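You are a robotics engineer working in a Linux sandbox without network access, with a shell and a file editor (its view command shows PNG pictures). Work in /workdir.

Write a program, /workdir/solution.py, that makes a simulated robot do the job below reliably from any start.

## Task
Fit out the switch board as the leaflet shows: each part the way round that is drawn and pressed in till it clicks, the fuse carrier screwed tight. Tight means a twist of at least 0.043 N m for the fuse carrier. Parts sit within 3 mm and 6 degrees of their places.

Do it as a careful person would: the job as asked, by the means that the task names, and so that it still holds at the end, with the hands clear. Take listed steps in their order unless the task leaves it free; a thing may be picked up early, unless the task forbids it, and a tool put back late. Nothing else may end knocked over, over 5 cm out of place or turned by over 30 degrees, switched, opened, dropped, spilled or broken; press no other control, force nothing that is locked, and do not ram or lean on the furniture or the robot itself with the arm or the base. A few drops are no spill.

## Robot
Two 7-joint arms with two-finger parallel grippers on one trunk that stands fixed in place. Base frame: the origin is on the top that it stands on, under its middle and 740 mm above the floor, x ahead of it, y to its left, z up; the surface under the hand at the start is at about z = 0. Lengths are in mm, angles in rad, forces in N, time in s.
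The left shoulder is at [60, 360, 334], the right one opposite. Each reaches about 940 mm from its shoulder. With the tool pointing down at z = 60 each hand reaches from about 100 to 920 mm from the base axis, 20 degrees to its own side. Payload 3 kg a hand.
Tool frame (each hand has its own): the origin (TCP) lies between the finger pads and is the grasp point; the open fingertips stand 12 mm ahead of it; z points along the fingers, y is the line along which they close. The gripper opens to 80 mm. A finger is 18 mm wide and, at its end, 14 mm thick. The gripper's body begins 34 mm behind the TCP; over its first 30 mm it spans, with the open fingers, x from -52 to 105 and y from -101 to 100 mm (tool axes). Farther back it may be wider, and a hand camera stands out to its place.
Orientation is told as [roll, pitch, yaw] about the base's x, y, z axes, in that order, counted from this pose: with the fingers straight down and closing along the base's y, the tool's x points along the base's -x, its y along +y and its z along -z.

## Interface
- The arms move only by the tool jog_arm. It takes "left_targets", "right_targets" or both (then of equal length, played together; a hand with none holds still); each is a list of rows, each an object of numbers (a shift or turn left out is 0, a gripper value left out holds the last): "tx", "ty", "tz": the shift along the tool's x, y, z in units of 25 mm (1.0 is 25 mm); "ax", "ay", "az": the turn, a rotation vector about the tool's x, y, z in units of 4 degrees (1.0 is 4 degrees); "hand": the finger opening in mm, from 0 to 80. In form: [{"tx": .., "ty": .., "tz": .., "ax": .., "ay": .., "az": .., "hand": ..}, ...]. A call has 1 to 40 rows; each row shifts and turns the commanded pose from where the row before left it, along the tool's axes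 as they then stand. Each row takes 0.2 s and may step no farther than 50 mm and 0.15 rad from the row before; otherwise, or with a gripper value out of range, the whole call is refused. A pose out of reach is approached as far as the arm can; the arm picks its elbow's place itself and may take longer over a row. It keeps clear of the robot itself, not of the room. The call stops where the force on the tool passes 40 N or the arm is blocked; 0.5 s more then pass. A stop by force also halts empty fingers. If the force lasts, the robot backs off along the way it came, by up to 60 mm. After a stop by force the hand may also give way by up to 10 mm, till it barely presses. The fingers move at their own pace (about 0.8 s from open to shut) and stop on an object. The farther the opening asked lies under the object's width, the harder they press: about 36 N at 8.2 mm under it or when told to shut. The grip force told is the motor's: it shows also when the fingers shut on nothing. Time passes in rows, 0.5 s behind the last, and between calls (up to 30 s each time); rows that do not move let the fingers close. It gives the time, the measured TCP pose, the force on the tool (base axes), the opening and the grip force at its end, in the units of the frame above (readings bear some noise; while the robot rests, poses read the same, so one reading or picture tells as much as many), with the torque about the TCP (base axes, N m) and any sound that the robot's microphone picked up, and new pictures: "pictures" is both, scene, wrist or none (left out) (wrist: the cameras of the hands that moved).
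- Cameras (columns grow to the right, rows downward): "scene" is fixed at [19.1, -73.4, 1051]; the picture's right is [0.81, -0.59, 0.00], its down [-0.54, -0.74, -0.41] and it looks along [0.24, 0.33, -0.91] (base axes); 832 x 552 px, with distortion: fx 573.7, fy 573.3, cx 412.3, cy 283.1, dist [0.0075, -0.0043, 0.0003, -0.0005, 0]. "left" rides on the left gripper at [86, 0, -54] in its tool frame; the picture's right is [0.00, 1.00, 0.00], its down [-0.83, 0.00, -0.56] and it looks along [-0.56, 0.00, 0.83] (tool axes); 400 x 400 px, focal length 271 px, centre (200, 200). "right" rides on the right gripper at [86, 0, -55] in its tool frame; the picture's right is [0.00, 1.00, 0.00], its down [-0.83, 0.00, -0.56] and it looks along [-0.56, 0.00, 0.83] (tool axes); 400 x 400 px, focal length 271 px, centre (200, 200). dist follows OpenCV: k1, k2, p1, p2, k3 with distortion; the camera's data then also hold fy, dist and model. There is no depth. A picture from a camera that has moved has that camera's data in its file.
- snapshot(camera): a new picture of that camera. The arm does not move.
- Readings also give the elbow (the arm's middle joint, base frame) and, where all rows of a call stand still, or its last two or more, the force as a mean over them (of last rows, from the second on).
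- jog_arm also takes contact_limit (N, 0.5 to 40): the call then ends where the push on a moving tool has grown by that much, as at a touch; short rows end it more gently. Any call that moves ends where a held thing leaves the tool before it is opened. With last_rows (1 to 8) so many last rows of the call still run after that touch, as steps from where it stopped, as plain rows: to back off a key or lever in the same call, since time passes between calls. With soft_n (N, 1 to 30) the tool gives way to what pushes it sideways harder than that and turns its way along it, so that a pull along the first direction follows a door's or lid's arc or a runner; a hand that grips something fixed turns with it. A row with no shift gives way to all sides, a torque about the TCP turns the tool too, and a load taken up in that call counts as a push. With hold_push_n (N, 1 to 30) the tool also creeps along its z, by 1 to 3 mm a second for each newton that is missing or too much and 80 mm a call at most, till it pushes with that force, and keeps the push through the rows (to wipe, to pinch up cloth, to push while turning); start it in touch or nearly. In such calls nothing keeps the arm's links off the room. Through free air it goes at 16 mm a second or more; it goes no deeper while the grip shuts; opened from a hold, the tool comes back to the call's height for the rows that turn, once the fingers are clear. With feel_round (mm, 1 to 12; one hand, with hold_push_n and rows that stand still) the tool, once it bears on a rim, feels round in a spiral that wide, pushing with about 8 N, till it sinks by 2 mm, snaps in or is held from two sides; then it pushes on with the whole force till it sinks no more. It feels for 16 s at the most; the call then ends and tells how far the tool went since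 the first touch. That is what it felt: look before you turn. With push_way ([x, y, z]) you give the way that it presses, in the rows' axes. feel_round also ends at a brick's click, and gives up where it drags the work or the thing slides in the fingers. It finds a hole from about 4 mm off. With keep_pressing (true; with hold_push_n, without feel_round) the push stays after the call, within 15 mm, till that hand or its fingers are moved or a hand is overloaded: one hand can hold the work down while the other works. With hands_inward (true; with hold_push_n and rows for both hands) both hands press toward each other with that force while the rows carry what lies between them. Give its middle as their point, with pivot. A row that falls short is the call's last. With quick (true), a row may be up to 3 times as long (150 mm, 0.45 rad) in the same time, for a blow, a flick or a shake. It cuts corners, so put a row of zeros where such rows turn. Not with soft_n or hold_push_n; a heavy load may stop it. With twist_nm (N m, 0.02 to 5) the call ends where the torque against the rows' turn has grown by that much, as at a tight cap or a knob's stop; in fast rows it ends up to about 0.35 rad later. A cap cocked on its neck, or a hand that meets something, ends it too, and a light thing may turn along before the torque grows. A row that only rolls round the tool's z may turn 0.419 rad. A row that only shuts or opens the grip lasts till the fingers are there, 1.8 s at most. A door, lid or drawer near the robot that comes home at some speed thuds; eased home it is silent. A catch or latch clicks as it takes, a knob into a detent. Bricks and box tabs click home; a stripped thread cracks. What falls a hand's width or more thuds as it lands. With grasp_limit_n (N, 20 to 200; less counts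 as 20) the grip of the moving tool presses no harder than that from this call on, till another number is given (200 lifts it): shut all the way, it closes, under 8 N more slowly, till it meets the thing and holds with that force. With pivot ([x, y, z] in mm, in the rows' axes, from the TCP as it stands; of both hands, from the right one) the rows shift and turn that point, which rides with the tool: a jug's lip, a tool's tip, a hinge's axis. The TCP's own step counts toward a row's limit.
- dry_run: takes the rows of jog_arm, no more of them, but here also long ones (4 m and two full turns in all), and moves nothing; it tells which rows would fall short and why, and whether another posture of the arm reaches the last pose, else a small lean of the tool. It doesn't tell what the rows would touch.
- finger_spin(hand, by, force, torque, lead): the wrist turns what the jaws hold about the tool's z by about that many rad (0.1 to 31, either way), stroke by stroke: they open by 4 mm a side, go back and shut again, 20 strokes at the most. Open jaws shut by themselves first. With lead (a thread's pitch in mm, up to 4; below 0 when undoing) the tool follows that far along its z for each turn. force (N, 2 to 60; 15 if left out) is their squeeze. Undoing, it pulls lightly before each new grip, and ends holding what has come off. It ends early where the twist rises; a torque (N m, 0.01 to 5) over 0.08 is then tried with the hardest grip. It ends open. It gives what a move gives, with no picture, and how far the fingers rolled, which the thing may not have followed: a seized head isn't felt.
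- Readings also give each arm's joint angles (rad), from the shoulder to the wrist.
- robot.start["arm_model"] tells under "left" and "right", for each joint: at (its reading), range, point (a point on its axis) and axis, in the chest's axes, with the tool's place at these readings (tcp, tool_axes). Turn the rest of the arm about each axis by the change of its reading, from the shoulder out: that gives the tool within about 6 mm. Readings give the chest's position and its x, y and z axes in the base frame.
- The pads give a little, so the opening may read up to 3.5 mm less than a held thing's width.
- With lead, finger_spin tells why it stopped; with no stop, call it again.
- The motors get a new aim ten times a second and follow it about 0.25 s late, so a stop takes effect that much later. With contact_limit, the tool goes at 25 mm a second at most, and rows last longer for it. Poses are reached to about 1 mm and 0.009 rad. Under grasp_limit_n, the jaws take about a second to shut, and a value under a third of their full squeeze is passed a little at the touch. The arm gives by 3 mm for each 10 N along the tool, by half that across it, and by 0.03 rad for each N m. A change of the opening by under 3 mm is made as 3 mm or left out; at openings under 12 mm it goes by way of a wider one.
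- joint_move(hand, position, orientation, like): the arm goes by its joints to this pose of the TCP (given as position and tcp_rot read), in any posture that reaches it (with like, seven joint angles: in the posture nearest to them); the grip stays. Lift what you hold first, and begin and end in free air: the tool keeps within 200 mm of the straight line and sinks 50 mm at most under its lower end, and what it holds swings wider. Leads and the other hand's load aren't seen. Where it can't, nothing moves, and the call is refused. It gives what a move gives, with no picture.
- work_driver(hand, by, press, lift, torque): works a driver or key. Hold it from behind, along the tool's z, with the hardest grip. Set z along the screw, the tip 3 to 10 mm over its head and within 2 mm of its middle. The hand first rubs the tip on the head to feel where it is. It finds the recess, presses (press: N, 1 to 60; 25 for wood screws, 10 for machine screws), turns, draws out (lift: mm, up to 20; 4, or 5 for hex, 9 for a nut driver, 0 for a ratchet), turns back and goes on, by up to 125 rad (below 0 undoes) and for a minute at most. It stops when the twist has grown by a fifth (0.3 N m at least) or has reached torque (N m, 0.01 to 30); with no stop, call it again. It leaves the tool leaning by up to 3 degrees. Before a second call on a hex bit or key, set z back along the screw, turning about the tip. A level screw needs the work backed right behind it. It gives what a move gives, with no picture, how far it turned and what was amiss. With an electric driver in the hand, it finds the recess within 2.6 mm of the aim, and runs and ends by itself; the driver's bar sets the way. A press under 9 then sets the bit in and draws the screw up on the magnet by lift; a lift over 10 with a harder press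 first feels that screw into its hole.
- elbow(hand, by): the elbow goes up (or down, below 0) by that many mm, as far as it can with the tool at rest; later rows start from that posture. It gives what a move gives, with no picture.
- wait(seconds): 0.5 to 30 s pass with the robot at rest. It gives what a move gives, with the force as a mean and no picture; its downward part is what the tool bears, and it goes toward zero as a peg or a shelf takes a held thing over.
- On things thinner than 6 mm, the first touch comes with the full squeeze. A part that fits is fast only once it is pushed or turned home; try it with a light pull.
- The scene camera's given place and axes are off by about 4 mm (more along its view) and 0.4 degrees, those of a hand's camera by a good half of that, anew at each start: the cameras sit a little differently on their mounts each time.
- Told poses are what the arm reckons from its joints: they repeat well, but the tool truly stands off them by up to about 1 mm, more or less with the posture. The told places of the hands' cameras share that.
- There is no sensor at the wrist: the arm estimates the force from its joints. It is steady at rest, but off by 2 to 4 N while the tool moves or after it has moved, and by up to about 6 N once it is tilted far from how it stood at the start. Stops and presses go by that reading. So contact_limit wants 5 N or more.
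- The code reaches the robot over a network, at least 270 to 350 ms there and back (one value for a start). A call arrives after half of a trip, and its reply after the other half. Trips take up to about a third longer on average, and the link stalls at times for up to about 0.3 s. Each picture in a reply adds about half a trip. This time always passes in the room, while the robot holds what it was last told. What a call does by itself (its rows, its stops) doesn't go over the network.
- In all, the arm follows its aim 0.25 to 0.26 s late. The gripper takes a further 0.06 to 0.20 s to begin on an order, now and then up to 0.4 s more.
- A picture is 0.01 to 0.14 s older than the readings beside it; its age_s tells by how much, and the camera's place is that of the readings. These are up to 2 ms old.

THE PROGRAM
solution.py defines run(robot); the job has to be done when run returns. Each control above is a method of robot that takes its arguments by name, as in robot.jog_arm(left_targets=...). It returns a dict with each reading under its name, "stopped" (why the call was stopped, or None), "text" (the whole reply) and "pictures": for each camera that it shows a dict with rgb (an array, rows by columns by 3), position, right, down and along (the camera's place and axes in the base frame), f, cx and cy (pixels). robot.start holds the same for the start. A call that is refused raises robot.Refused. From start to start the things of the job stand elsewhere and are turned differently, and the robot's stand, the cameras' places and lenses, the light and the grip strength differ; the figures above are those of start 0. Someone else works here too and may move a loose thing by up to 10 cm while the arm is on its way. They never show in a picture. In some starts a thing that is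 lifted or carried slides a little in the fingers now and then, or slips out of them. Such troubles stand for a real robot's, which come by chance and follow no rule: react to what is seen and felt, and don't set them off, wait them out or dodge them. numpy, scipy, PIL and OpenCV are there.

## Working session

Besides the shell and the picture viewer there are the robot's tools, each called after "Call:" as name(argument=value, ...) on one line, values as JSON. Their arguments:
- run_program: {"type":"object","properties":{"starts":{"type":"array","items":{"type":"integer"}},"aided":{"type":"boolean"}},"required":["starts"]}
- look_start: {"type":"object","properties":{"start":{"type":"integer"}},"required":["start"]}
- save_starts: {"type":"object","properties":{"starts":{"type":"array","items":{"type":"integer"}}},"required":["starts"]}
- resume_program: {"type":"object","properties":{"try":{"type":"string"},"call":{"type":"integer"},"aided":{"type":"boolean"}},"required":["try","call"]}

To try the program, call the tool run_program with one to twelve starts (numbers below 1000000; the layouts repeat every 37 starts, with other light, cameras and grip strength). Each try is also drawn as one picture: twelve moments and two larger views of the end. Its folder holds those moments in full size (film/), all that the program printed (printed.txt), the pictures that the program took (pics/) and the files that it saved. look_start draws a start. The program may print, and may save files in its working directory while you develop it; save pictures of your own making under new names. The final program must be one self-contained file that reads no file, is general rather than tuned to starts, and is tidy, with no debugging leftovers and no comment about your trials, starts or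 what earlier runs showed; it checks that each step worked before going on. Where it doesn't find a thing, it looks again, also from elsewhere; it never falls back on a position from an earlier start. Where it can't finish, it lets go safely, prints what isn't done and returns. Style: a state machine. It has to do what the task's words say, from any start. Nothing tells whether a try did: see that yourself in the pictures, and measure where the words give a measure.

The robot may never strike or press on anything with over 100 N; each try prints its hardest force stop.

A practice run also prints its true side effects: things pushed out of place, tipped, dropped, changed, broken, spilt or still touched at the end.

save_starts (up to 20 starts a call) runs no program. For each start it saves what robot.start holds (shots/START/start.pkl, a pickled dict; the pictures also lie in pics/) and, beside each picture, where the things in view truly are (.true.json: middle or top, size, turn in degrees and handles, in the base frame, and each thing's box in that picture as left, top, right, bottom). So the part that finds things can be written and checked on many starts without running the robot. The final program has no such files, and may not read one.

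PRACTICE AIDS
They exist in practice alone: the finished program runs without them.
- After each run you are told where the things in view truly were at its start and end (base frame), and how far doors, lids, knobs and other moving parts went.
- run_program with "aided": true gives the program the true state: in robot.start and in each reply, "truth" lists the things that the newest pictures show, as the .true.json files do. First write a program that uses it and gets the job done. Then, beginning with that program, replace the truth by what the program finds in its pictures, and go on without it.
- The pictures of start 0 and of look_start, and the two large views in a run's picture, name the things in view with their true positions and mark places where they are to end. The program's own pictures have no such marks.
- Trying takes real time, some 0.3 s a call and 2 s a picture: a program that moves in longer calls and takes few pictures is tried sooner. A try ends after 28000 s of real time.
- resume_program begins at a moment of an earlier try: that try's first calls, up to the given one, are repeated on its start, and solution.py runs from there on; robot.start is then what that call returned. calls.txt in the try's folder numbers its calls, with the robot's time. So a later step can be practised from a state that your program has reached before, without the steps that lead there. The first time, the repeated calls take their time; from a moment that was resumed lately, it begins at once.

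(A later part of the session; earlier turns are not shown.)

```bash
cd /workdir && cat src/20_vision.py && sed -n 1,200p src/25_room.py
```

```text
# ----------------------------------------------------------------------------
# Pictures
# ----------------------------------------------------------------------------

# The tints that each paint passes through: lit, shaded, then in gloss or bounced light.
# A tint is three logarithms relative to the bench: brightness, red to green, blue to green.
PAINTS = {
    "table": ((0.2, 0.01, -0.01), (-0.55, 0.03, -0.03), (-0.3, -0.07, 0.07), (0.1, -0.06, 0.06)),
    "wood": ((-0.08, 0.06, 0.0), (-1.05, 0.23, -0.3)),
    "tan": ((0.4, -0.01, -0.17), (-0.65, 0.09, -0.3)),
    "dark": ((-0.3, -0.23, 0.23), (-1.4, -0.11, 0.09), (-1.9, 0.0, 0.0), (-1.15, 0.02, -0.03)),
    "grey": ((0.5, -0.25, 0.25), (-0.6, -0.2, 0.18)),
    "steel": ((0.6, -0.2, 0.18), (-0.1, -0.19, 0.15)),
    "white": ((0.95, -0.22, 0.2), (-0.1, -0.16, 0.13), (0.3, -0.22, 0.2)),
    "red": ((0.1, 0.8, 0.17), (-0.75, 0.95, -0.05)),
    "blue": ((0.15, -0.6, 0.75), (-0.85, -0.45, 0.68)),
    "green": ((-0.2, -0.85, -0.35), (-0.95, -0.72, -0.55)),
    "orange": ((0.3, 0.39, -0.55), (-0.6, 0.47, -0.8), (-1.05, 0.5, -0.86), (-0.1, 0.38, -0.45)),
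    "yellow": ((0.4, -0.07, -0.65), (-0.7, 0.0, -0.58)),
}


def tints(rgb):
    logs = np.log(rgb + 6.0)
    return np.stack([np.log(rgb.mean(-1) + 6.0), logs[..., 0] - logs[..., 1], logs[..., 2] - logs[..., 1]], -1)


def likeness(tint, paint):
    """How well tints match a paint in any light, from 0 to 1."""
    stops = np.float32(PAINTS[paint])
    vivid = norm(stops[:2, 1:].mean(0) - (-0.2, 0.18))
    spread = np.float32([0.17, *[0.05 + 0.16 * max(vivid - 0.3, 0)] * 2])
    squares = np.inf
    for start, end in zip(stops, stops[1:]):
        offset, span = (tint - start) / spread, (end - start) / spread
        offset -= np.clip(offset @ span / (span @ span), 0, 1)[..., None] * span
        squares = np.minimum(squares, (offset ** 2).sum(-1))
    return (1 + squares / 6) ** -2.5


def sample(image, pixels):
    """An image's values at an array of (column, row) places; 0 outside."""
    return cv2.remap(image, np.float32(pixels), None, cv2.INTER_LINEAR)


def fill_hull(image, pixels, value):
    cv2.fillConvexPoly(image, cv2.convexHull(np.int32(np.clip(pixels, -2000, 2000) * 16)), value, shift=4)


class View:
    """One picture of a hand's camera."""

    def __init__(self, hand, picture):
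        self.hand, self.tool, self.opening = hand, hand.pose, hand.opening
        self.told = frame(picture["right"], picture["down"], picture["along"], picture["position"])
        self.focal, self.centre = picture["f"], np.array([picture["cx"], picture["cy"]]) - 0.5
        self.image = cv2.GaussianBlur(np.float32(picture["rgb"]), (0, 0), 0.7)
        self.clear = np.ones(self.image.shape[:2], np.float32)

    @property
    def camera(self):
        return self.told @ self.hand.mount

    @property
    def eye(self):
        return self.camera[:3, 3]

    def project(self, points):
        local = apply(inv(self.camera), points)
        return local[..., :2] / np.maximum(local[..., 2:], 1.0) * self.focal + self.centre

    def behind(self, *solids):
        """This picture without what convex solids hide."""
        mask, view = np.ones_like(self.clear), copy.copy(self)
        for points in solids:
            fill_hull(mask, self.project(points), 0)
        view.clear = self.clear * cv2.erode(mask, np.ones((5, 5)))
        return view

    def behind_fingers(self):
        return self.behind(*[apply(self.tool, points) for points in finger_solids(self.opening)])

    def shows(self, points):
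        return sample(self.clear, self.project(points)[None])[0] > 0.99

    def tints_at(self, points):
        """Tints relative to the bench at a grid of points, and which of them are in sight."""
        pixels = self.project(points)
        return tints(sample(self.image, pixels)) - np.float32(self.hand.bench), sample(self.clear, pixels) > 0.99

    def shade(self, paints, upward):
        """The colours that faces of these paints should have, by how far they face upward."""
        lit, shaded = np.array([PAINTS[paint][:2] for paint in paints]).reshape(-1, 2, 3).transpose(1, 0, 2)
        tint = shaded + (lit - shaded) * np.clip(upward, 0, 1)[:, None] + self.hand.bench
        ratios = np.exp(tint[:, [1, 1, 2]] * (1, 0, 1))
        return ratios / ratios.mean(1, keepdims=True) * np.exp(tint[:, :1])


def bench_tint(views):
    """The tint of the bench before the robot, as one camera sees it."""
    points = np.stack(np.broadcast_arrays(np.arange(140, 430, 4.0)[:, None], np.arange(-330, 360, 4.0), 0.0), -1)
    pixels = [view.project(points) for view in views]
    tint = np.vstack([tints(sample(view.image, at))[sample(view.clear, at) > 0.99] for view, at in zip(views, pixels)])
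    warmth = tint[:, 1] - tint[:, 2]
    return np.median(tint[abs(warmth - np.percentile(warmth, 60)) < 0.13], 0)


def calibrate(hand, views):
    """Learns how a hand's camera sees the bench, and from the finger pads how it sits on its mount."""
    hand.bench, hand.mount = bench_tint(views), np.eye(4)
    view = copy.copy(views[0])
    view.image, view.clear = np.median([each.image for each in views], 0), np.ones_like(view.clear)
    starts = [view.tool @ shift(x, y) for x in (-5, 0, 5) for y in (-3, 3)]
    fits = [fit(PADS, start, [view], (8, 8, 8, 1e-4, 1e-4, 1e-4), view.tool, (14, 9, 5, 3, 2, 2), "white") for start in starts]
    pose = max(fits, key=lambda result: result[1])[0]
    pose, support = fit(PADS, pose, [view], (3, 3, 3, 0.003, 0.003, 0.003), view.tool, (2, 2), "white")
    if support > 0.45:
        hand.mount = inv(view.told) @ view.tool @ inv(pose) @ view.told


def find_edges(shape, pose, view, reach, backdrop):
    """For each edge point in sight: where it is, how far off it shows (px), how clearly, and px per mm of shift."""
    eye = apply(inv(pose), view.eye)
    point, tangent, n1, n2 = shape.edges.transpose(1, 0, 2)
    rays = point - eye
    across = unit(np.cross(rays, tangent))
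    sharp = ((n1 * n2).sum(1) < 0.8) | ((rays * n1).sum(1) * (rays * n2).sum(1) < 0)
    chosen = sharp & view.shows(apply(pose, point)) & (abs((unit(rays) * tangent).sum(1)) < 0.95)
    chosen[chosen] = shape.cast(eye, rays[chosen])[0] > 1 - 0.15 / norm(rays[chosen])
    point, across, rays = point[chosen], across[chosen], rays[chosen]
    if not len(point):
        return np.zeros((0, 3)), np.zeros(0), np.zeros(0), np.zeros((0, 3))
    colours, outline = [], False
    for side in (-0.3, 0.3):
        depth, paints, normals = shape.cast(eye, rays + side * across)
        missed = np.isinf(depth)
        colours.append(view.shade(np.where(missed, backdrop or "table", paints),
                                  np.where(missed, 0.75, normals @ pose[2, :3])))
        outline = outline | missed
    step = colours[1] - colours[0]
    hue = colours[1] / colours[1].mean(1, keepdims=True) - colours[0] / colours[0].mean(1, keepdims=True)
    step = np.where((outline & (norm(hue) > 0.55))[:, None], 50 * hue, step)
    unsure = (outline & (backdrop is None)) | (norm(step) < 15)
    useful = outline | ~unsure
    places = apply(pose, point)
    pixels = view.project(places)
    rates = np.stack([view.project(places + 0.01 * axis) - pixels for axis in (X, Y, Z)], 1) / 0.01
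    along = unit(np.einsum("ni,nij->nj", tangent[chosen] @ pose[:3, :3].T, rates))
    normal = along[:, ::-1] * (-1, 1)
    normal *= np.sign(np.einsum("ni,nij,nj->n", across @ pose[:3, :3].T, rates, normal))[:, None]
    offsets = np.arange(-reach - 1, reach + 1.01, 0.5)
    line = pixels[:, None] + normal[:, None] * offsets[:, None]
    profile = sum(sample(view.image, line + k * along[:, None]) for k in (-1, 0, 1)) / 3
    slope = profile[:, 2:] - profile[:, :-2]
    slope = np.where(unsure[:, None], norm(slope), (slope * unit(step)[:, None]).sum(-1))
    before, middle, after, offsets = slope[:, :-2], slope[:, 1:-1], slope[:, 2:], offsets[2:-2]
    peaks = np.where((middle >= before) & (middle > after), np.maximum(middle, 0), 0)
    best = np.arange(len(peaks)), (peaks * np.exp(-(offsets / reach) ** 2)).argmax(1)
    fine = 0.25 * (before - after)[best] / np.minimum((before - 2 * middle + after)[best], -1e-6)
    useful &= sample(view.clear, line).min(1) > 0.99
    found = (places, offsets[best[1]] + np.clip(fine, -0.25, 0.25), np.minimum(peaks[best] / 12, 1) ** 2,
             np.einsum("nij,nj->ni", rates, normal))
    return tuple(values[useful] for values in found)


def fit(shape, guess, views, slack, axes=np.eye(4), reaches=(6, 4, 3, 2, 2, 1.5, 1.5), backdrop="table"):
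    """The pose near a guess whose edges match the pictures, and the share of edges that do.

    slack tells how far the guess may be off along and about the given axes.
    """
    pivot = axes.copy()
    pivot[:3, 3] = apply(guess, shape.middle)
    stiffness, change, pose, support = 1 / np.square(slack), np.zeros(6), guess, 0.0
    for reach in reaches:
        found = [find_edges(shape, pose, view, reach, backdrop) for view in views]
        places, offsets, clearness, rates = (np.concatenate(column) for column in zip(*found))
        if len(places) < 8:
            return guess, 0.0
        rates = rates @ pivot[:3, :3]
        jacobian = np.c_[rates, np.cross(apply(inv(pivot), places) - change[:3], rates)]
        step = np.zeros(6)
        for scale in (reach / 2, reach / 3, reach / 4):
            weighted = jacobian.T * clearness / (1 + ((offsets - jacobian @ step) / scale) ** 2)
            step = np.linalg.solve(weighted @ jacobian + np.diag(stiffness), weighted @ offsets - stiffness * change)
        change += step
        pose = moved(pivot, change) @ inv(pivot) @ guess
        support = np.mean((abs(offsets - jacobian @ step) < 0.8) & (clearness > 0.1))
    return pose, support


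def rate_guesses(guesses, views, cell, surround, offsets=np.zeros((1, 3)), radius=40.0):
    """How well painted (shape, pose) guesses, shifted by each offset, match the pictures.

    Gives the matching area in mm^2 (less what contradicts), and the area of each guess.
    surround tells how much it counts that the bench shows round a guess.
    """
    middle = np.mean([apply(pose, shape.middle) for shape, pose in guesses], 0)
    paints = ["table", *sorted({paint for shape, _ in guesses for _, paint in shape.solids})]
    half = int(radius / cell)
    wide = half + int(norm(offsets).max() / cell) + 1
    scores, areas = np.zeros((len(guesses), len(offsets))), np.zeros(len(guesses))
    for view in views:
        ahead = unit(middle - view.eye)
        right = unit(np.cross(view.camera[:3, 1], ahead))
        sight, distance = frame(right, np.cross(ahead, right), ahead, view.eye), norm(middle - view.eye)
        steps = np.arange(-wide, wide + 1) * cell
        tint, seen = view.tints_at(apply(sight, np.stack(np.broadcast_arrays(steps, steps[:, None], distance), -1)))
        likes = np.array([likeness(tint, paint) for paint in paints])
        likes /= np.maximum(likes.max(0), 0.25)
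        gains = likes - likes[0] - (1 - np.maximum(likes, likes[0])) / 2
        gains[0] = surround * (likes[0] - 1)
        windows = np.lib.stride_tricks.sliding_window_view(np.float32(gains * seen), (2 * half + 1,) * 2, (1, 2))
        column, row = np.round(offsets @ sight[:3, :2] / cell).astype(int).T + wide - half
        labels = np.zeros((len(guesses), 2 * half + 1, 2 * half + 1), np.uint8)
        for label, (shape, pose) in zip(labels, guesses):
            placing = inv(sight) @ pose
            height = inv(placing)[2, 3]
            for points, paint in sorted(shape.solids, key=lambda solid: -abs(solid[0][:, 2].mean() - height)):
                local = apply(placing, points)
                fill_hull(label, local[:, :2] / local[:, 2:] * distance / cell + half, paints.index(paint) + 1)
            label[(cv2.dilate(label, np.ones((2 * round(3 / cell) + 1,) * 2)) > 0) & (label == 0)] = 1
        for k, window in enumerate(windows):
            scores += np.float32(labels == k + 1).reshape(len(labels), -1) @ window[row, column].reshape(len(row), -1).T
        areas += (labels > 1).sum((1, 2))
    return scores * cell ** 2 / len(views), areas * cell ** 2 / len(views)


# ----------------------------------------------------------------------------
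# What lies on the bench
# ----------------------------------------------------------------------------

class Obstacle:
    """A box with rounded edges."""

    def __init__(self, pose, half, rounding=0.0):
        self.pose, self.half, self.rounding = pose, np.asarray(half, float), rounding

    @classmethod
    def between(cls, low, high, rounding=0.0, pose=np.eye(4)):
        return cls(pose @ shift(*np.add(low, high) / 2), np.subtract(high, low) / 2, rounding)

    def distance(self, points):
        beyond = abs((points - self.pose[:3, 3]) @ self.pose[:3, :3]) - self.half
        return norm(np.maximum(beyond, 0)) + np.minimum(beyond.max(-1), 0) - self.rounding

    def hides(self, points, eye):
        """Whether it stands between the eye and each point."""
        start, half = apply(inv(self.pose), eye), self.half + 0.8 * self.rounding
        rays = (points - eye) @ self.pose[:3, :3] + 1e-9
        near, far = (-start - np.sign(rays) * half) / rays, (-start + np.sign(rays) * half) / rays
        return np.maximum(near.max(-1), 0) < np.minimum(far.min(-1), 1)

    def corners(self):
        return apply(self.pose, np.array(list(itertools.product((-1, 1), repeat=3))) * self.half)


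def robot_body(shoulders):
    """The camera mast and the arms' feet, with the berth that the robot gives them."""
    parts = [Obstacle.between((0, 0, -50), (0, 0, 20), 52), Obstacle.between((-80, -25, 85), (70, 25, 106), 2),
             Obstacle.between((-130, -20, 100), (15, 20, 1100), 14)]
    for x, y, _ in shoulders:
        parts += [Obstacle.between((x, y, -50), (x, y, 220), 101),
                  Obstacle.between((x - 150, y - 92, -50), (x + 25, y + 92, 22), 4),
                  Obstacle.between((x - 150, y - 70, 0), (x, y + 70, 130), 14)]
    return parts


def leaflet(foot, width=420.0):
    """A sheet that leans back from the middle of its foot."""
    return Obstacle.between((0, -width / 2, -170), (330, width / 2, 0), pose=foot @ turn(Y, -54 * DEG))


class Thing:
    """One part of the job, and where it was seen last. It is sure once its face has been seen from near by."""

    def __init__(self, kind, pose):
        self.kind, self.shape, self.pose, self.sure = kind, SHAPES[kind], pose, False

    @property
    def middle(self):
        return apply(self.pose, self.shape.middle)

    def obstacle(self):
        return Obstacle.between(self.shape.low, self.shape.high, pose=self.pose)

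    def follow(self, views, least):
        """Refines its pose; tells whether the pictures show it there."""
        guess = rested(self.shape, self.pose, self.middle)
        pose, match = fit(self.shape, guess, views, ON_BENCH, reaches=(8, 6, 4, 3, 2, 1.5, 1.5))
        if self.kind in SMALL_PARTS:
            findings = tell_apart(lookalikes(self.kind), pose, views).values()
            match = min(match, 0.1 + max(quality for _, quality, _ in findings))
        if match > least:
            self.pose = pose
        return match > least


ON_BENCH = (6, 6, 0.3, 0.002, 0.002, 0.2)
BIG_PARTS = ["back box", "grid plate", "board"]
SMALL_PARTS = ["white switch"] * 4 + ["fan regulator", "socket", "red switch", "pilot lamp", "fuse holder",
                                      "charging port", "fuse carrier", "knob", "fuse stand"]
LOOKALIKES = [("white switch", "pilot lamp"), ("socket", "fan regulator"), ("red switch",), ("charging port",),
              ("fuse holder",), ("knob",), ("fuse carrier",), ("fuse stand",)]
MODULE_RESTS = [np.eye(4), turn(Y, -86 * DEG), turn(X, 83 * DEG), turn(X, np.pi)]
RESTS = {"knob": [np.eye(4)], "fuse stand": [np.eye(4)], "fuse carrier": [turn(Y, -np.pi / 2), turn(X, np.pi)]}


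def lookalikes(kind):
    return next((group for group in LOOKALIKES if kind in group), ())


def rested(shape, rotation, place):
    """The pose of a shape, turned so, that lies on the bench with its middle over a place."""
    x, y, _ = apply(rotation, shape.middle)
    return shift(place[0] - x, place[1] - y, -apply(rotation, shape.corners)[:, 2].min()) @ rotation


def spins(kind):
    """The turns about its own axis that change a part's marks but not its outline."""
    count = {"socket": 4, "fan regulator": 4, "white switch": 2, "red switch": 2, "fuse holder": 2}.get(kind, 1)
    return [turn(Z, 2 * np.pi * k / count) for k in range(count)]


def tell_apart(kinds, pose, views, surround=0.0):
    """For each of some parts with one outline: (score, quality, pose) of the way round that fits best."""
    guesses = [(kind, pose @ spin) for kind in kinds for spin in spins(kind)]
    scores, areas = rate_guesses([(SHAPES[kind], pose) for kind, pose in guesses], views, 0.6, surround)
    return {guesses[i][0]: (scores[i, 0], scores[i, 0] / areas[i], guesses[i][1]) for i in np.argsort(scores[:, 0])}


def identify(place, views, span=15.0, groups=LOOKALIKES):
    """What may lie near a place: for each kind of part (score, quality, pose)."""
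    steps = np.arange(-span - 16, span + 17, 2.0)
    patch = np.stack(np.broadcast_arrays(place[0] + steps, place[1] + steps[:, None], 12.0), -1)
    seen = [view.tints_at(patch) for view in views]
    area = {paint: 4 * max(((likeness(tint, paint) > np.maximum(likeness(tint, "table"), 0.3)) & clear).sum()
                           for tint, clear in seen) for paint in PAINTS}
    guesses = []
    for group in groups:
        shape = SHAPES[group[0]]
        if all(area[paint] > least for paint, least in shape.telltales.items()):
            for rest in RESTS.get(group[0], MODULE_RESTS):
                yaws = np.arange(0, 180 if abs(rest[2, 2]) > 0.9 else 360, 15) * DEG
                guesses += [(group, rested(shape, turn(Z, yaw) @ rest, place)) for yaw in yaws]
    if not guesses:
        return {}
    steps = np.arange(-span, span + 1, 2.0)
    offsets = np.array([(x, y, 0) for x in steps for y in steps])
    scores, areas = rate_guesses([(SHAPES[group[0]], pose) for group, pose in guesses], views, 1.8, 0.6, offsets)
    best, tried, results = scores.max(1), [], {}
    for i in np.argsort(-best):
        group, pose = guesses[i]
        if len(tried) == 4 or best[i] < 0.7 * best.max():
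            break
        if best[i] < 0.25 * areas[i] or any(g == group and norm(twist(p, pose)[3:]) < 0.6 for g, p in tried):
            continue
        tried.append((group, pose))
        pose = shift(*offsets[scores[i].argmax()]) @ pose
        pose, support = fit(SHAPES[group[0]], pose, views, ON_BENCH, reaches=(4, 3, 2, 1.5))
        for kind, (score, quality, pose) in tell_apart(group, pose, views, 0.6).items():
            if score * (1 + support) > results.get(kind, (0,))[0]:
                results[kind] = score * (1 + support), quality, pose
    return results


def best_of(results):
    return max(results, key=lambda kind: results[kind][0])


class Chart:
    """Pictures laid flat on a level plane over the bench."""

    CELL = 3.0
    XS, YS = np.arange(-30, 720, CELL), np.arange(-500, 960, CELL)

    def __init__(self, views, height, screens=()):
        self.points = np.stack(np.broadcast_arrays(self.XS[:, None], self.YS, height), -1)
        self.tints, self.seen = (np.array(layers) for layers in zip(*[view.tints_at(self.points) for view in views]))
        for view, seen in zip(views, self.seen):
            behind = view.eye + (self.points - view.eye) * view.eye[2] / (view.eye[2] - height)
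            for screen in screens:
                seen[seen] = ~screen.hides(behind[seen], view.eye)
        self.known = self.seen.any(0)

    def like(self, paint):
        values = np.zeros(self.seen.shape, np.float32)
        values[self.seen] = likeness(self.tints[self.seen], paint)
        return values

    def mean(self, values):
        return np.float32((values * self.seen).sum(0) / np.maximum(self.seen.sum(0), 1))

    def bare(self):
        """Where any picture shows the bench."""
        table = self.like("table")
        shares = table / np.maximum(np.maximum(table, self.like("tan")), 0.4)
        return np.max([cv2.GaussianBlur(share, (0, 0), 0.8) for share in shares], 0) > 0.6

    def search(self, values, pattern, radius, yaws):
        """The best match of a turned pattern at each cell, from -1 to 1, and its turn."""
        steps = np.arange(-int(radius / self.CELL), int(radius / self.CELL) + 1) * self.CELL
        x, y = np.meshgrid(steps, steps, indexing="ij")
        scores = []
        for yaw in yaws:
            weights = np.float32(pattern(x * np.cos(yaw) + y * np.sin(yaw), y * np.cos(yaw) - x * np.sin(yaw)))
            weights /= 2 * np.where(weights > 0, weights[weights > 0].sum(), -weights[weights < 0].sum())
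            scores.append(cv2.filter2D(np.float32(values), -1, weights, borderType=cv2.BORDER_CONSTANT))
        return np.max(scores, 0), yaws[np.argmax(scores, 0)]

    def peaks(self, scores, least, apart):
        """Cells of the best scores, best first."""
        scores = scores.copy()
        while scores.max() > least:
            cell = np.unravel_index(scores.argmax(), scores.shape)
            yield cell
            scores[norm(self.points - self.points[cell]) < apart] = least


def beyond_plate(u, v):
    return np.maximum(abs(u) - PLATE_SIZE[0] / 2, abs(v) - PLATE_SIZE[1] / 2)


def best_fit(shape, chart, values, pattern, views, height):
    """The pose of the box, the plate or the board among the likely places in a chart, or None."""
    scores, yaws = chart.search(values, pattern, 135, np.arange(0, 180, 3) * DEG)
    found = []
    for cell in itertools.islice(chart.peaks(scores, 0.1, 15), 4):
```

```bash
cd /workdir && sed -n 200,400p src/25_room.py && cat src/30_arm.py
```

```text
    for cell in itertools.islice(chart.peaks(scores, 0.1, 15), 4):
        guess = shift(*chart.points[cell][:2], height) @ turn(Z, yaws[cell])
        near = [view for view in views if view.shows(apply(guess, shape.corners)).mean() > 0.2]
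        if near:
            found += [fit(shape, guess @ turn(Z, half), near, ON_BENCH) for half in (0, np.pi)]
    pose, support = max(found, key=lambda result: result[1], default=(None, 0))
    return pose if support > 0.4 else None


def find_box(views):
    """Finds the box by the shaded walls inside its rim."""
    chart = Chart(views, BOX_HEIGHT)
    brightness, red, blue = np.moveaxis(chart.tints, -1, 0)
    shaded = (chart.seen & (brightness < -0.6) & (red - blue > 0.15)).any(0)

    def rim(u, v):
        beyond = beyond_plate(u, v)
        return 1.0 * ((beyond < -WALL) & (beyond > -WALL - 9)) - ((beyond > 3 - WALL) & (beyond < -1))

    return best_fit(SHAPES["back box"], chart, (2.0 * shaded - 1) * chart.known, rim, views, 0)


def find_plate(shape, views, height):
    """Finds the plate, loose or on the box, by its grey face at this height."""
    chart, top = Chart(views, height), DECK * (height == DECK)

    def face(u, v):
        beyond = beyond_plate(u, v)
        slots = (abs(abs(v) - ROW) < BODY_LENGTH / 2) & (abs(u) < 3 * PITCH)
        return np.where(beyond < 0, ~slots, -1.0 * (beyond < 10))

    grey = (chart.tints[..., 0] > -0.1) & (chart.tints[..., 1] - chart.tints[..., 2] < -0.28)
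    pose = best_fit(shape, chart, chart.mean(2.0 * grey - 1), face, views, height - top)
    return None if pose is None else arrow_way(raised(pose, top), views) @ shift(z=-top)


def arrow_way(pose, views):
    """The plate's pose, turned if need be so that its y runs the way of the arrow: the head is the wider end."""
    x, y = np.meshgrid(np.arange(-10, 10.1, 0.5), np.arange(-8, 8.1, 0.5))
    points = np.stack([x, y, np.full_like(x, PRINT / 2)], -1)
    arrow = 1.0 * (SHAPES["grid plate"].colour_at(points.reshape(-1, 3)) == "red").reshape(x.shape)
    vote = 0.0
    for view in views:
        tint, seen = view.tints_at(apply(pose, points))
        vote += seen.all() * (tint[..., 1] * (arrow - arrow[::-1])).sum() / gap(view.camera, pose) ** 3
    return pose if vote >= 0 else pose @ turn(Z, np.pi)


class Room:
    """What stands where, and how far the board is fitted out."""

    def __init__(self, shoulders, camera):
        self.body = robot_body(shoulders)
        self.walls = [Obstacle.between((725, -2000, 0), (2000, 2000, 2000)), Obstacle(shift(*camera), (0, 0, 0), 90),
                      Obstacle.between((-2000, -2000, 0), (2000, -610, 2000))]
        self.leaflets = [leaflet(shift(440), 3000)]
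        self.neighbour = Obstacle.between((0, -600, 0), (725, 2000, 115))
        self.edge = self.base = None
        self.things, self.clutter = [], []
        self.done = 0

    @property
    def steps(self):
        """The leaflet's steps that are still to do."""
        return STEPS[self.done:]

    def obstacles(self, ignore=()):
        return (self.body + self.walls + self.leaflets + [self.neighbour] + self.clutter
                + [thing.obstacle() for thing in self.things if thing not in ignore])

    def chart_furniture(self, views):
        """Finds the leaflets and the edge to the neighbouring bench."""
        chart = Chart(views, 0.0, self.body + [thing.obstacle() for thing in self.things])
        bare = chart.bare()
        shares = bare.sum(0) / np.maximum(chart.known.sum(0), 1)
        ends = chart.YS[(shares < 0.12) & (chart.known.sum(0) > 60) & (chart.YS > 300)]
        self.edge = edge = ends[0] if len(ends) else chart.YS[-1]
        self.neighbour = Obstacle.between((0, edge + 85, 0), (725, 2000, 115))
        self.leaflets = [leaflet(shift(430, edge + 1100), 2000)]

        def foot(u, v):
            before, beside = (u < 0) & (u > -15), (u > 0) & (u < 70) & (abs(v) < 240)
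            return np.where(abs(v) < 210, ((u > 0) & (u < 50)) - 1.0 * before, -0.7 * beside)

        chart.known[:, chart.YS > edge - 10] = False
        scores, yaws = chart.search(chart.known * (1 - 2.0 * bare), foot, 240, np.arange(-8, 8.1, 1) * DEG)
        seen = cv2.blur(np.float32(chart.known), (int(420 / chart.CELL), 3), borderType=cv2.BORDER_CONSTANT)
        scores *= (abs(chart.points[..., 0] - 500) < 110) * (chart.points[..., 1] < edge) / np.maximum(seen, 0.3) ** 0.5
        self.leaflets += [leaflet(shift(*chart.points[cell]) @ turn(Z, yaws[cell]))
                          for cell in chart.peaks(scores, 0.36, 400)]

    def screens(self):
        """What may hide a small part from a camera."""
        return self.body + self.leaflets + [thing.obstacle() for thing in self.things if thing.kind in BIG_PARTS]

    def in_sight(self, place, views, count):
        """The nearest of the pictures that show a place and its surroundings."""
        ring = place + 22 * np.array([X, -X, Y, -Y, 0.5 * Z])
        ranked = []
        for view in views:
            free = view.shows(ring) & ~np.any([screen.hides(ring, view.eye) for screen in self.screens()], 0)
            if free[-1] and free.sum() >= 3:
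                ranked.append((norm(view.eye - place) + 150 * (~free).sum(), view))
        return [view for _, view in sorted(ranked, key=lambda pair: pair[0])[:count]]

    def past_screens(self, view, thing):
        """A picture without the big things that hide some of a small one."""
        corners = thing.obstacle().corners()
        return view.behind(*[other.obstacle().corners() for other in self.things if other.kind in BIG_PARTS
                             and other is not thing and other.obstacle().hides(corners, view.eye).sum() > 1
                             and thing.kind in SMALL_PARTS])

    def read_face(self, thing, view):
        """Settles a part's kind and way round by its face; a lookalike that bore that name takes the other."""
        if thing.kind in SMALL_PARTS:
            results = tell_apart(lookalikes(thing.kind), thing.pose, [view])
            kind = best_of(results)
            twins = [other for other in self.things if other.kind == kind != thing.kind and not other.sure]
            for other in twins[:1]:
                other.kind, other.shape = thing.kind, thing.shape
            thing.kind, thing.shape, thing.pose, thing.sure = kind, SHAPES[kind], results[kind][2], True

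    def plausible(self, results):
        """Those findings that match well enough and lie in nothing else."""
        return {kind: (score, quality, pose) for kind, (score, quality, pose) in results.items()
                if quality > 0.3 and all(screen.distance(Thing(kind, pose).middle) + screen.rounding / 4 > 3
                                         for screen in self.screens())}

    def find_big_parts(self, views, held):
        """Follows the box and the plate, or the board that they make, and looks for them afresh where that fails."""
        joined = self.base is not None and self.base.kind == "board"
        for kind in ["board"] if joined else BIG_PARTS[:2]:
            thing = next((thing for thing in self.things + held if thing.kind == kind), None)
            if thing is not None:
                near = [view for view in views if view.shows(apply(thing.pose, thing.shape.corners)).mean() > 0.4]
                if thing in held or not near or thing.follow(near, 0.55):
                    continue
            if kind == "back box":
                pose = find_box(views)
            else:
                pose = find_plate(*(thing.shape, views, DECK) if joined else (SHAPES[kind], views, PLATE_THICK + RIM))
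            if pose is not None and thing is None:
                self.things.append(Thing(kind, pose))
            elif pose is not None:
                thing.pose = min(pose, pose @ turn(Z, np.pi), key=lambda each: norm(twist(each, thing.pose)[3:]))
        self.base = next((thing for thing in self.things + held if thing.kind in ("back box", "board")), None)

    def find_small_parts(self, views, held):
        """Drops the parts that are gone from their places and looks for all that are missing."""
        for thing in list(self.things):
            near = [view for view in self.in_sight(thing.middle, views, 3) if norm(view.eye - thing.middle) < 400]
            if thing.kind in SMALL_PARTS and near and not thing.follow(near, 0.3):
                self.things.remove(thing)
        known = collections.Counter(each.kind for each in self.things + held + STEPS[:self.done])
        return self.chart_parts(views, list((collections.Counter(SMALL_PARTS) - known).elements()))

    def chart_parts(self, views, kinds):
        """Adds those of the wanted small parts that the pictures show; gives the boxes round all else."""
        chart = Chart(views, 10.0, self.screens())
        x, y = chart.points[..., 0], chart.points[..., 1]
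        taken = chart.known & ~chart.bare() & (y < self.edge - 5) & (x > 20) & (x < 670)
        for thing in self.things:
            taken &= thing.obstacle().distance(chart.points) > 8
        blobs = cv2.GaussianBlur(np.float32(taken), (0, 0), 2.5) - 0.6 * cv2.GaussianBlur(np.float32(taken), (0, 0), 9)
        sightings = []
        for cell in chart.peaks(blobs, 0.12, 34):
            near = self.in_sight(chart.points[cell], views, 3)
            results = self.plausible(identify(chart.points[cell], near)) if near else {}
            if results:
                kind = best_of(results)
                sightings.append((results[kind][0], Thing(kind, results[kind][2]).middle, results))
        places, distinct = [thing.middle for thing in self.things], []
        for _, middle, results in sorted(sightings, key=lambda sighting: -sighting[0]):
            if all(norm(middle - place) > 28 for place in places):
                places.append(middle)
                distinct.append(results)
        values = np.array([[results[kind][0] * results[kind][1] ** 2 if kind in results else 0 for kind in kinds]
                           for results in distinct]).reshape(len(distinct), len(kinds))
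        for i, j in zip(*linear_sum_assignment(values, maximize=True)):
            if values[i, j] > 0:
                self.things.append(Thing(kinds[j], distinct[i][kinds[j]][2]))
                taken &= self.things[-1].obstacle().distance(chart.points) > 12
                self.clutter = [box for box in self.clutter if box.distance(self.things[-1].middle) > 10]
        count, labels = cv2.connectedComponents(cv2.morphologyEx(np.uint8(taken), cv2.MORPH_OPEN, np.ones((3, 3))))
        boxes = [cv2.minAreaRect(np.float32(chart.points[labels == label][:, :2])) for label in range(1, count)]
        return [Obstacle(shift(*middle) @ turn(Z, angle * DEG), (*np.add(size, 4) / 2, 22))
                for middle, size, angle in boxes]


# ----------------------------------------------------------------------------
# Kinematics and clearances
# ----------------------------------------------------------------------------

DOWN = frame(-X, Y, -Z)
FOLDED = 2.81
CAMERA = frame(Y, (-0.8274, 0, -0.5616), (-0.5616, 0, 0.8274), (86, 0, -54.5))


def spun(axis, angles):
    """Rotation matrices about one axis, for an array of angles."""
    cross = np.cross(np.eye(3), axis)
    angles = np.asarray(angles)[..., None, None]
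    return np.eye(3) + np.sin(angles) * cross + (1 - np.cos(angles)) * (cross @ cross)


def times(matrices, vectors):
    return (matrices @ np.asarray(vectors)[..., None])[..., 0]


def angle_about(axis, start, end):
    return np.arctan2(np.cross(start, end) @ axis, (start * end).sum(-1) - (start @ axis) * (end @ axis))


def two_turns(outer, inner, start, end):
    """Both pairs of angles about two square axes that take start to end (nan if none)."""
    start, end = np.broadcast_arrays(unit(start), unit(end))
    a, b = (end @ outer)[..., None], (start @ inner)[..., None]
    rest = 1 - a ** 2 - b ** 2
    side = np.sqrt(np.where(rest > -1e-3, np.maximum(rest, 0), np.nan)) * np.cross(outer, inner)
    between = np.stack([a * outer + b * inner + side, a * outer + b * inner - side])
    return angle_about(outer, between, end), angle_about(inner, start, between)


def hand_balls(opening):
    """Balls (x, y, z, radius) that fill the hand, in its tool frame."""
    balls = [(x, y, -43, 9) for x in (-9, 9) for y in np.linspace(-92, 92, 15)]
    balls += [(0, y, -75, 24 if abs(y) > 50 else 32) for y in np.linspace(-80, 80, 7)]
    balls += [(-39, y, z, 15) for y in (-7, 7) for z in (-53, -68)]
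    balls += [(88, 0, -62, 23), (52, 0, -82, 12), (0, 0, -130, 58), (0, 0, -190, 55)]
    for s in (-1, 1):
        balls += [(x, s * (opening / 2 + y), z, 5) for x in (-4.5, 4.5) for y in (5, 9.5) for z in (7, -2)]
        balls += [(0, s * (opening / 2 + 13), -14, 10), (0, s * (opening / 2 + 16), -27, 11)]
    return np.array(balls, float)


def load_balls(shape, pose):
    """Balls that roughly fill a held thing."""
    radius = min((shape.high - shape.low).min() / 2, 10.0)
    spans = [np.linspace(a + radius, b - radius, int((b - a) / 24) + 2) for a, b in zip(shape.low, shape.high)]
    centres = apply(pose, np.unique(list(itertools.product(*spans)), axis=0))
    return np.c_[centres, np.full(len(centres), radius)]


class Kinematics:
    """One seven-joint arm, built from the model that the robot tells."""

    SWINGS = np.r_[0, np.outer([0.04, 0.1, *np.arange(0.2, 3.1, 0.13)], [1, -1]).ravel()]

    def __init__(self, model, chest):
        self.at = np.array(model["at"])
        self.low, self.high = np.array(model["range"]).T
        self.high[3] = min(self.high[3], FOLDED)
        self.axes = unit(np.array(model["axis"]) @ chest[:3, :3].T)
        self.points = apply(chest, model["point"])
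        self.tool = chest @ frame(*model["tool_axes"], model["tcp"])
        self.shoulder = self.points[0]
        shoulder, _, upper, elbow, wrist = self.points[:5]
        forearm = self.axes[4] * np.sign(self.axes[4] @ (elbow - wrist))
        balls = [(0, shoulder + s * 65 * self.axes[1], 66) for s in (-1, 1)]
        balls += [(1, shoulder + k * (upper - shoulder), 62) for k in (0.3, 0.55, 0.8)]
        balls += [(2, elbow + s * 50 * self.axes[3], 62) for s in (-1, 1)]
        balls += [(4, wrist + k * forearm, 58) for k in (360, 290, 220, 0)]
        balls += [(4, wrist + k * forearm + 70 * self.axes[5], 52) for k in (160, 80, 0)]
        self.ball_link, self.ball_centre, self.ball_radius = (np.array(column) for column in zip(*balls))

    def links(self, joints):
        """How each link has moved from the model's posture, for rows of joint angles."""
        moves = np.tile(np.eye(4), (len(joints), 7, 1, 1))
        for j in range(7):
            moves[:, j, :3, :3] = spun(self.axes[j], joints[:, j] - self.at[j])
            moves[:, j, :3, 3] = self.points[j] - moves[:, j, :3, :3] @ self.points[j]
            if j:
                moves[:, j] = moves[:, j - 1] @ moves[:, j]
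        return moves

    def tool_poses(self, joints):
        return self.links(joints)[:, 6] @ self.tool

    def balls(self, joints):
        moves = self.links(joints)[:, self.ball_link]
        return times(moves[..., :3, :3], self.ball_centre) + moves[..., :3, 3]

    def postures(self, poses):
        """Postures that reach each pose, sampled along the last joint; nan where there is none."""
        axes, shoulder, elbow, wrist = self.axes, self.shoulder, self.points[3], self.points[4]
        whole = poses @ inv(self.tool)
        outward = poses[:, :3, 3] - shoulder
        level = whole[:, :3, :3].transpose(0, 2, 1) @ np.cross(Z, outward)[..., None]
        d7 = self.SWINGS - angle_about(axes[6], axes[5], level[..., 0])[:, None]
        back = spun(axes[6], -d7)
        rotation = whole[:, None, :3, :3] @ back
        carried = times(back, wrist - self.points[6]) + self.points[6]
        stretch = times(whole[:, None, :3, :3], carried) + whole[:, None, :3, 3] - shoulder
        a, b = wrist - elbow, shoulder - elbow
        cosine = (a @ a + b @ b - (stretch ** 2).sum(-1)) / (2 * norm(a) * norm(b))
        folded = angle_about(axes[3], a, b)
        d4 = folded - np.arccos(np.where(abs(cosine) <= 1, cosine, np.nan))
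        bend = spun(axes[3], d4)
        seen = times(bend.swapaxes(-1, -2), b) - a
        d5, d6 = two_turns(axes[4], axes[5], times(rotation.swapaxes(-1, -2), -stretch), seen)
        upper = rotation @ (bend @ spun(axes[4], d5) @ spun(axes[5], d6)).swapaxes(-1, -2)
        d1, d2 = two_turns(axes[0], axes[1], axes[2], upper @ axes[2])
        left = (spun(axes[0], d1) @ spun(axes[1], d2)).swapaxes(-1, -2) @ upper
        across = unit(np.cross(axes[2], axes[3]))
        d3 = angle_about(axes[2], across, left @ across)
        joints = np.stack(np.broadcast_arrays(d1, d2, d3, d4, d5, d6, d7), -1) + self.at
        middle = (self.low + self.high) / 2
        joints = (joints - middle + np.pi) % (2 * np.pi) - np.pi + middle
        return np.moveaxis(joints, 2, 0).reshape(len(poses), -1, 7)

    def strain(self, joints):
        """How awkward postures are; inf at a joint's end."""
        spare = np.minimum(joints - self.low, self.high - joints)
        cost = 0.35 * abs(joints[..., 2]) + 0.25 * abs(joints[..., 4]) + 1.0 * (joints[..., 5] < 0.1)
        cost += 4 * np.maximum(0.22 - spare, 0).sum(-1) + 2 * np.maximum(0.8 - joints[..., 3], 0)
        cost += 0.5 * np.maximum(abs(joints[..., [0, 2]]) - 1.3, 0).sum(-1)
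        return np.where(spare.min(-1) > 0.03, cost, np.inf)

    def follow(self, joints, poses):
        """Where short straight moves to the poses leave the joints; nan if they fall short."""
        for _ in range(7):
            moves = self.links(joints)
            tool = moves[:, 6] @ self.tool
            error = np.c_[(poses - tool)[:, :3, 3] / 300,
                          Rotation.from_matrix(poses[:, :3, :3] @ tool[:, :3, :3].swapaxes(1, 2)).as_rotvec()]
            axes = times(moves[..., :3, :3], self.axes)
            points = times(moves[..., :3, :3], self.points) + moves[..., :3, 3]
            jacobian = np.concatenate([np.cross(axes, tool[:, None, :3, 3] - points) / 300, axes], 2)
            step = times(jacobian, np.linalg.solve(jacobian.swapaxes(1, 2) @ jacobian + 1e-4 * np.eye(6),
                                                   error[..., None])[..., 0])
            joints = joints + step / np.maximum(1, abs(step).max(1, keepdims=True) / 0.25)
        return np.where(norm(error)[:, None] < 0.004, joints, np.nan)
```

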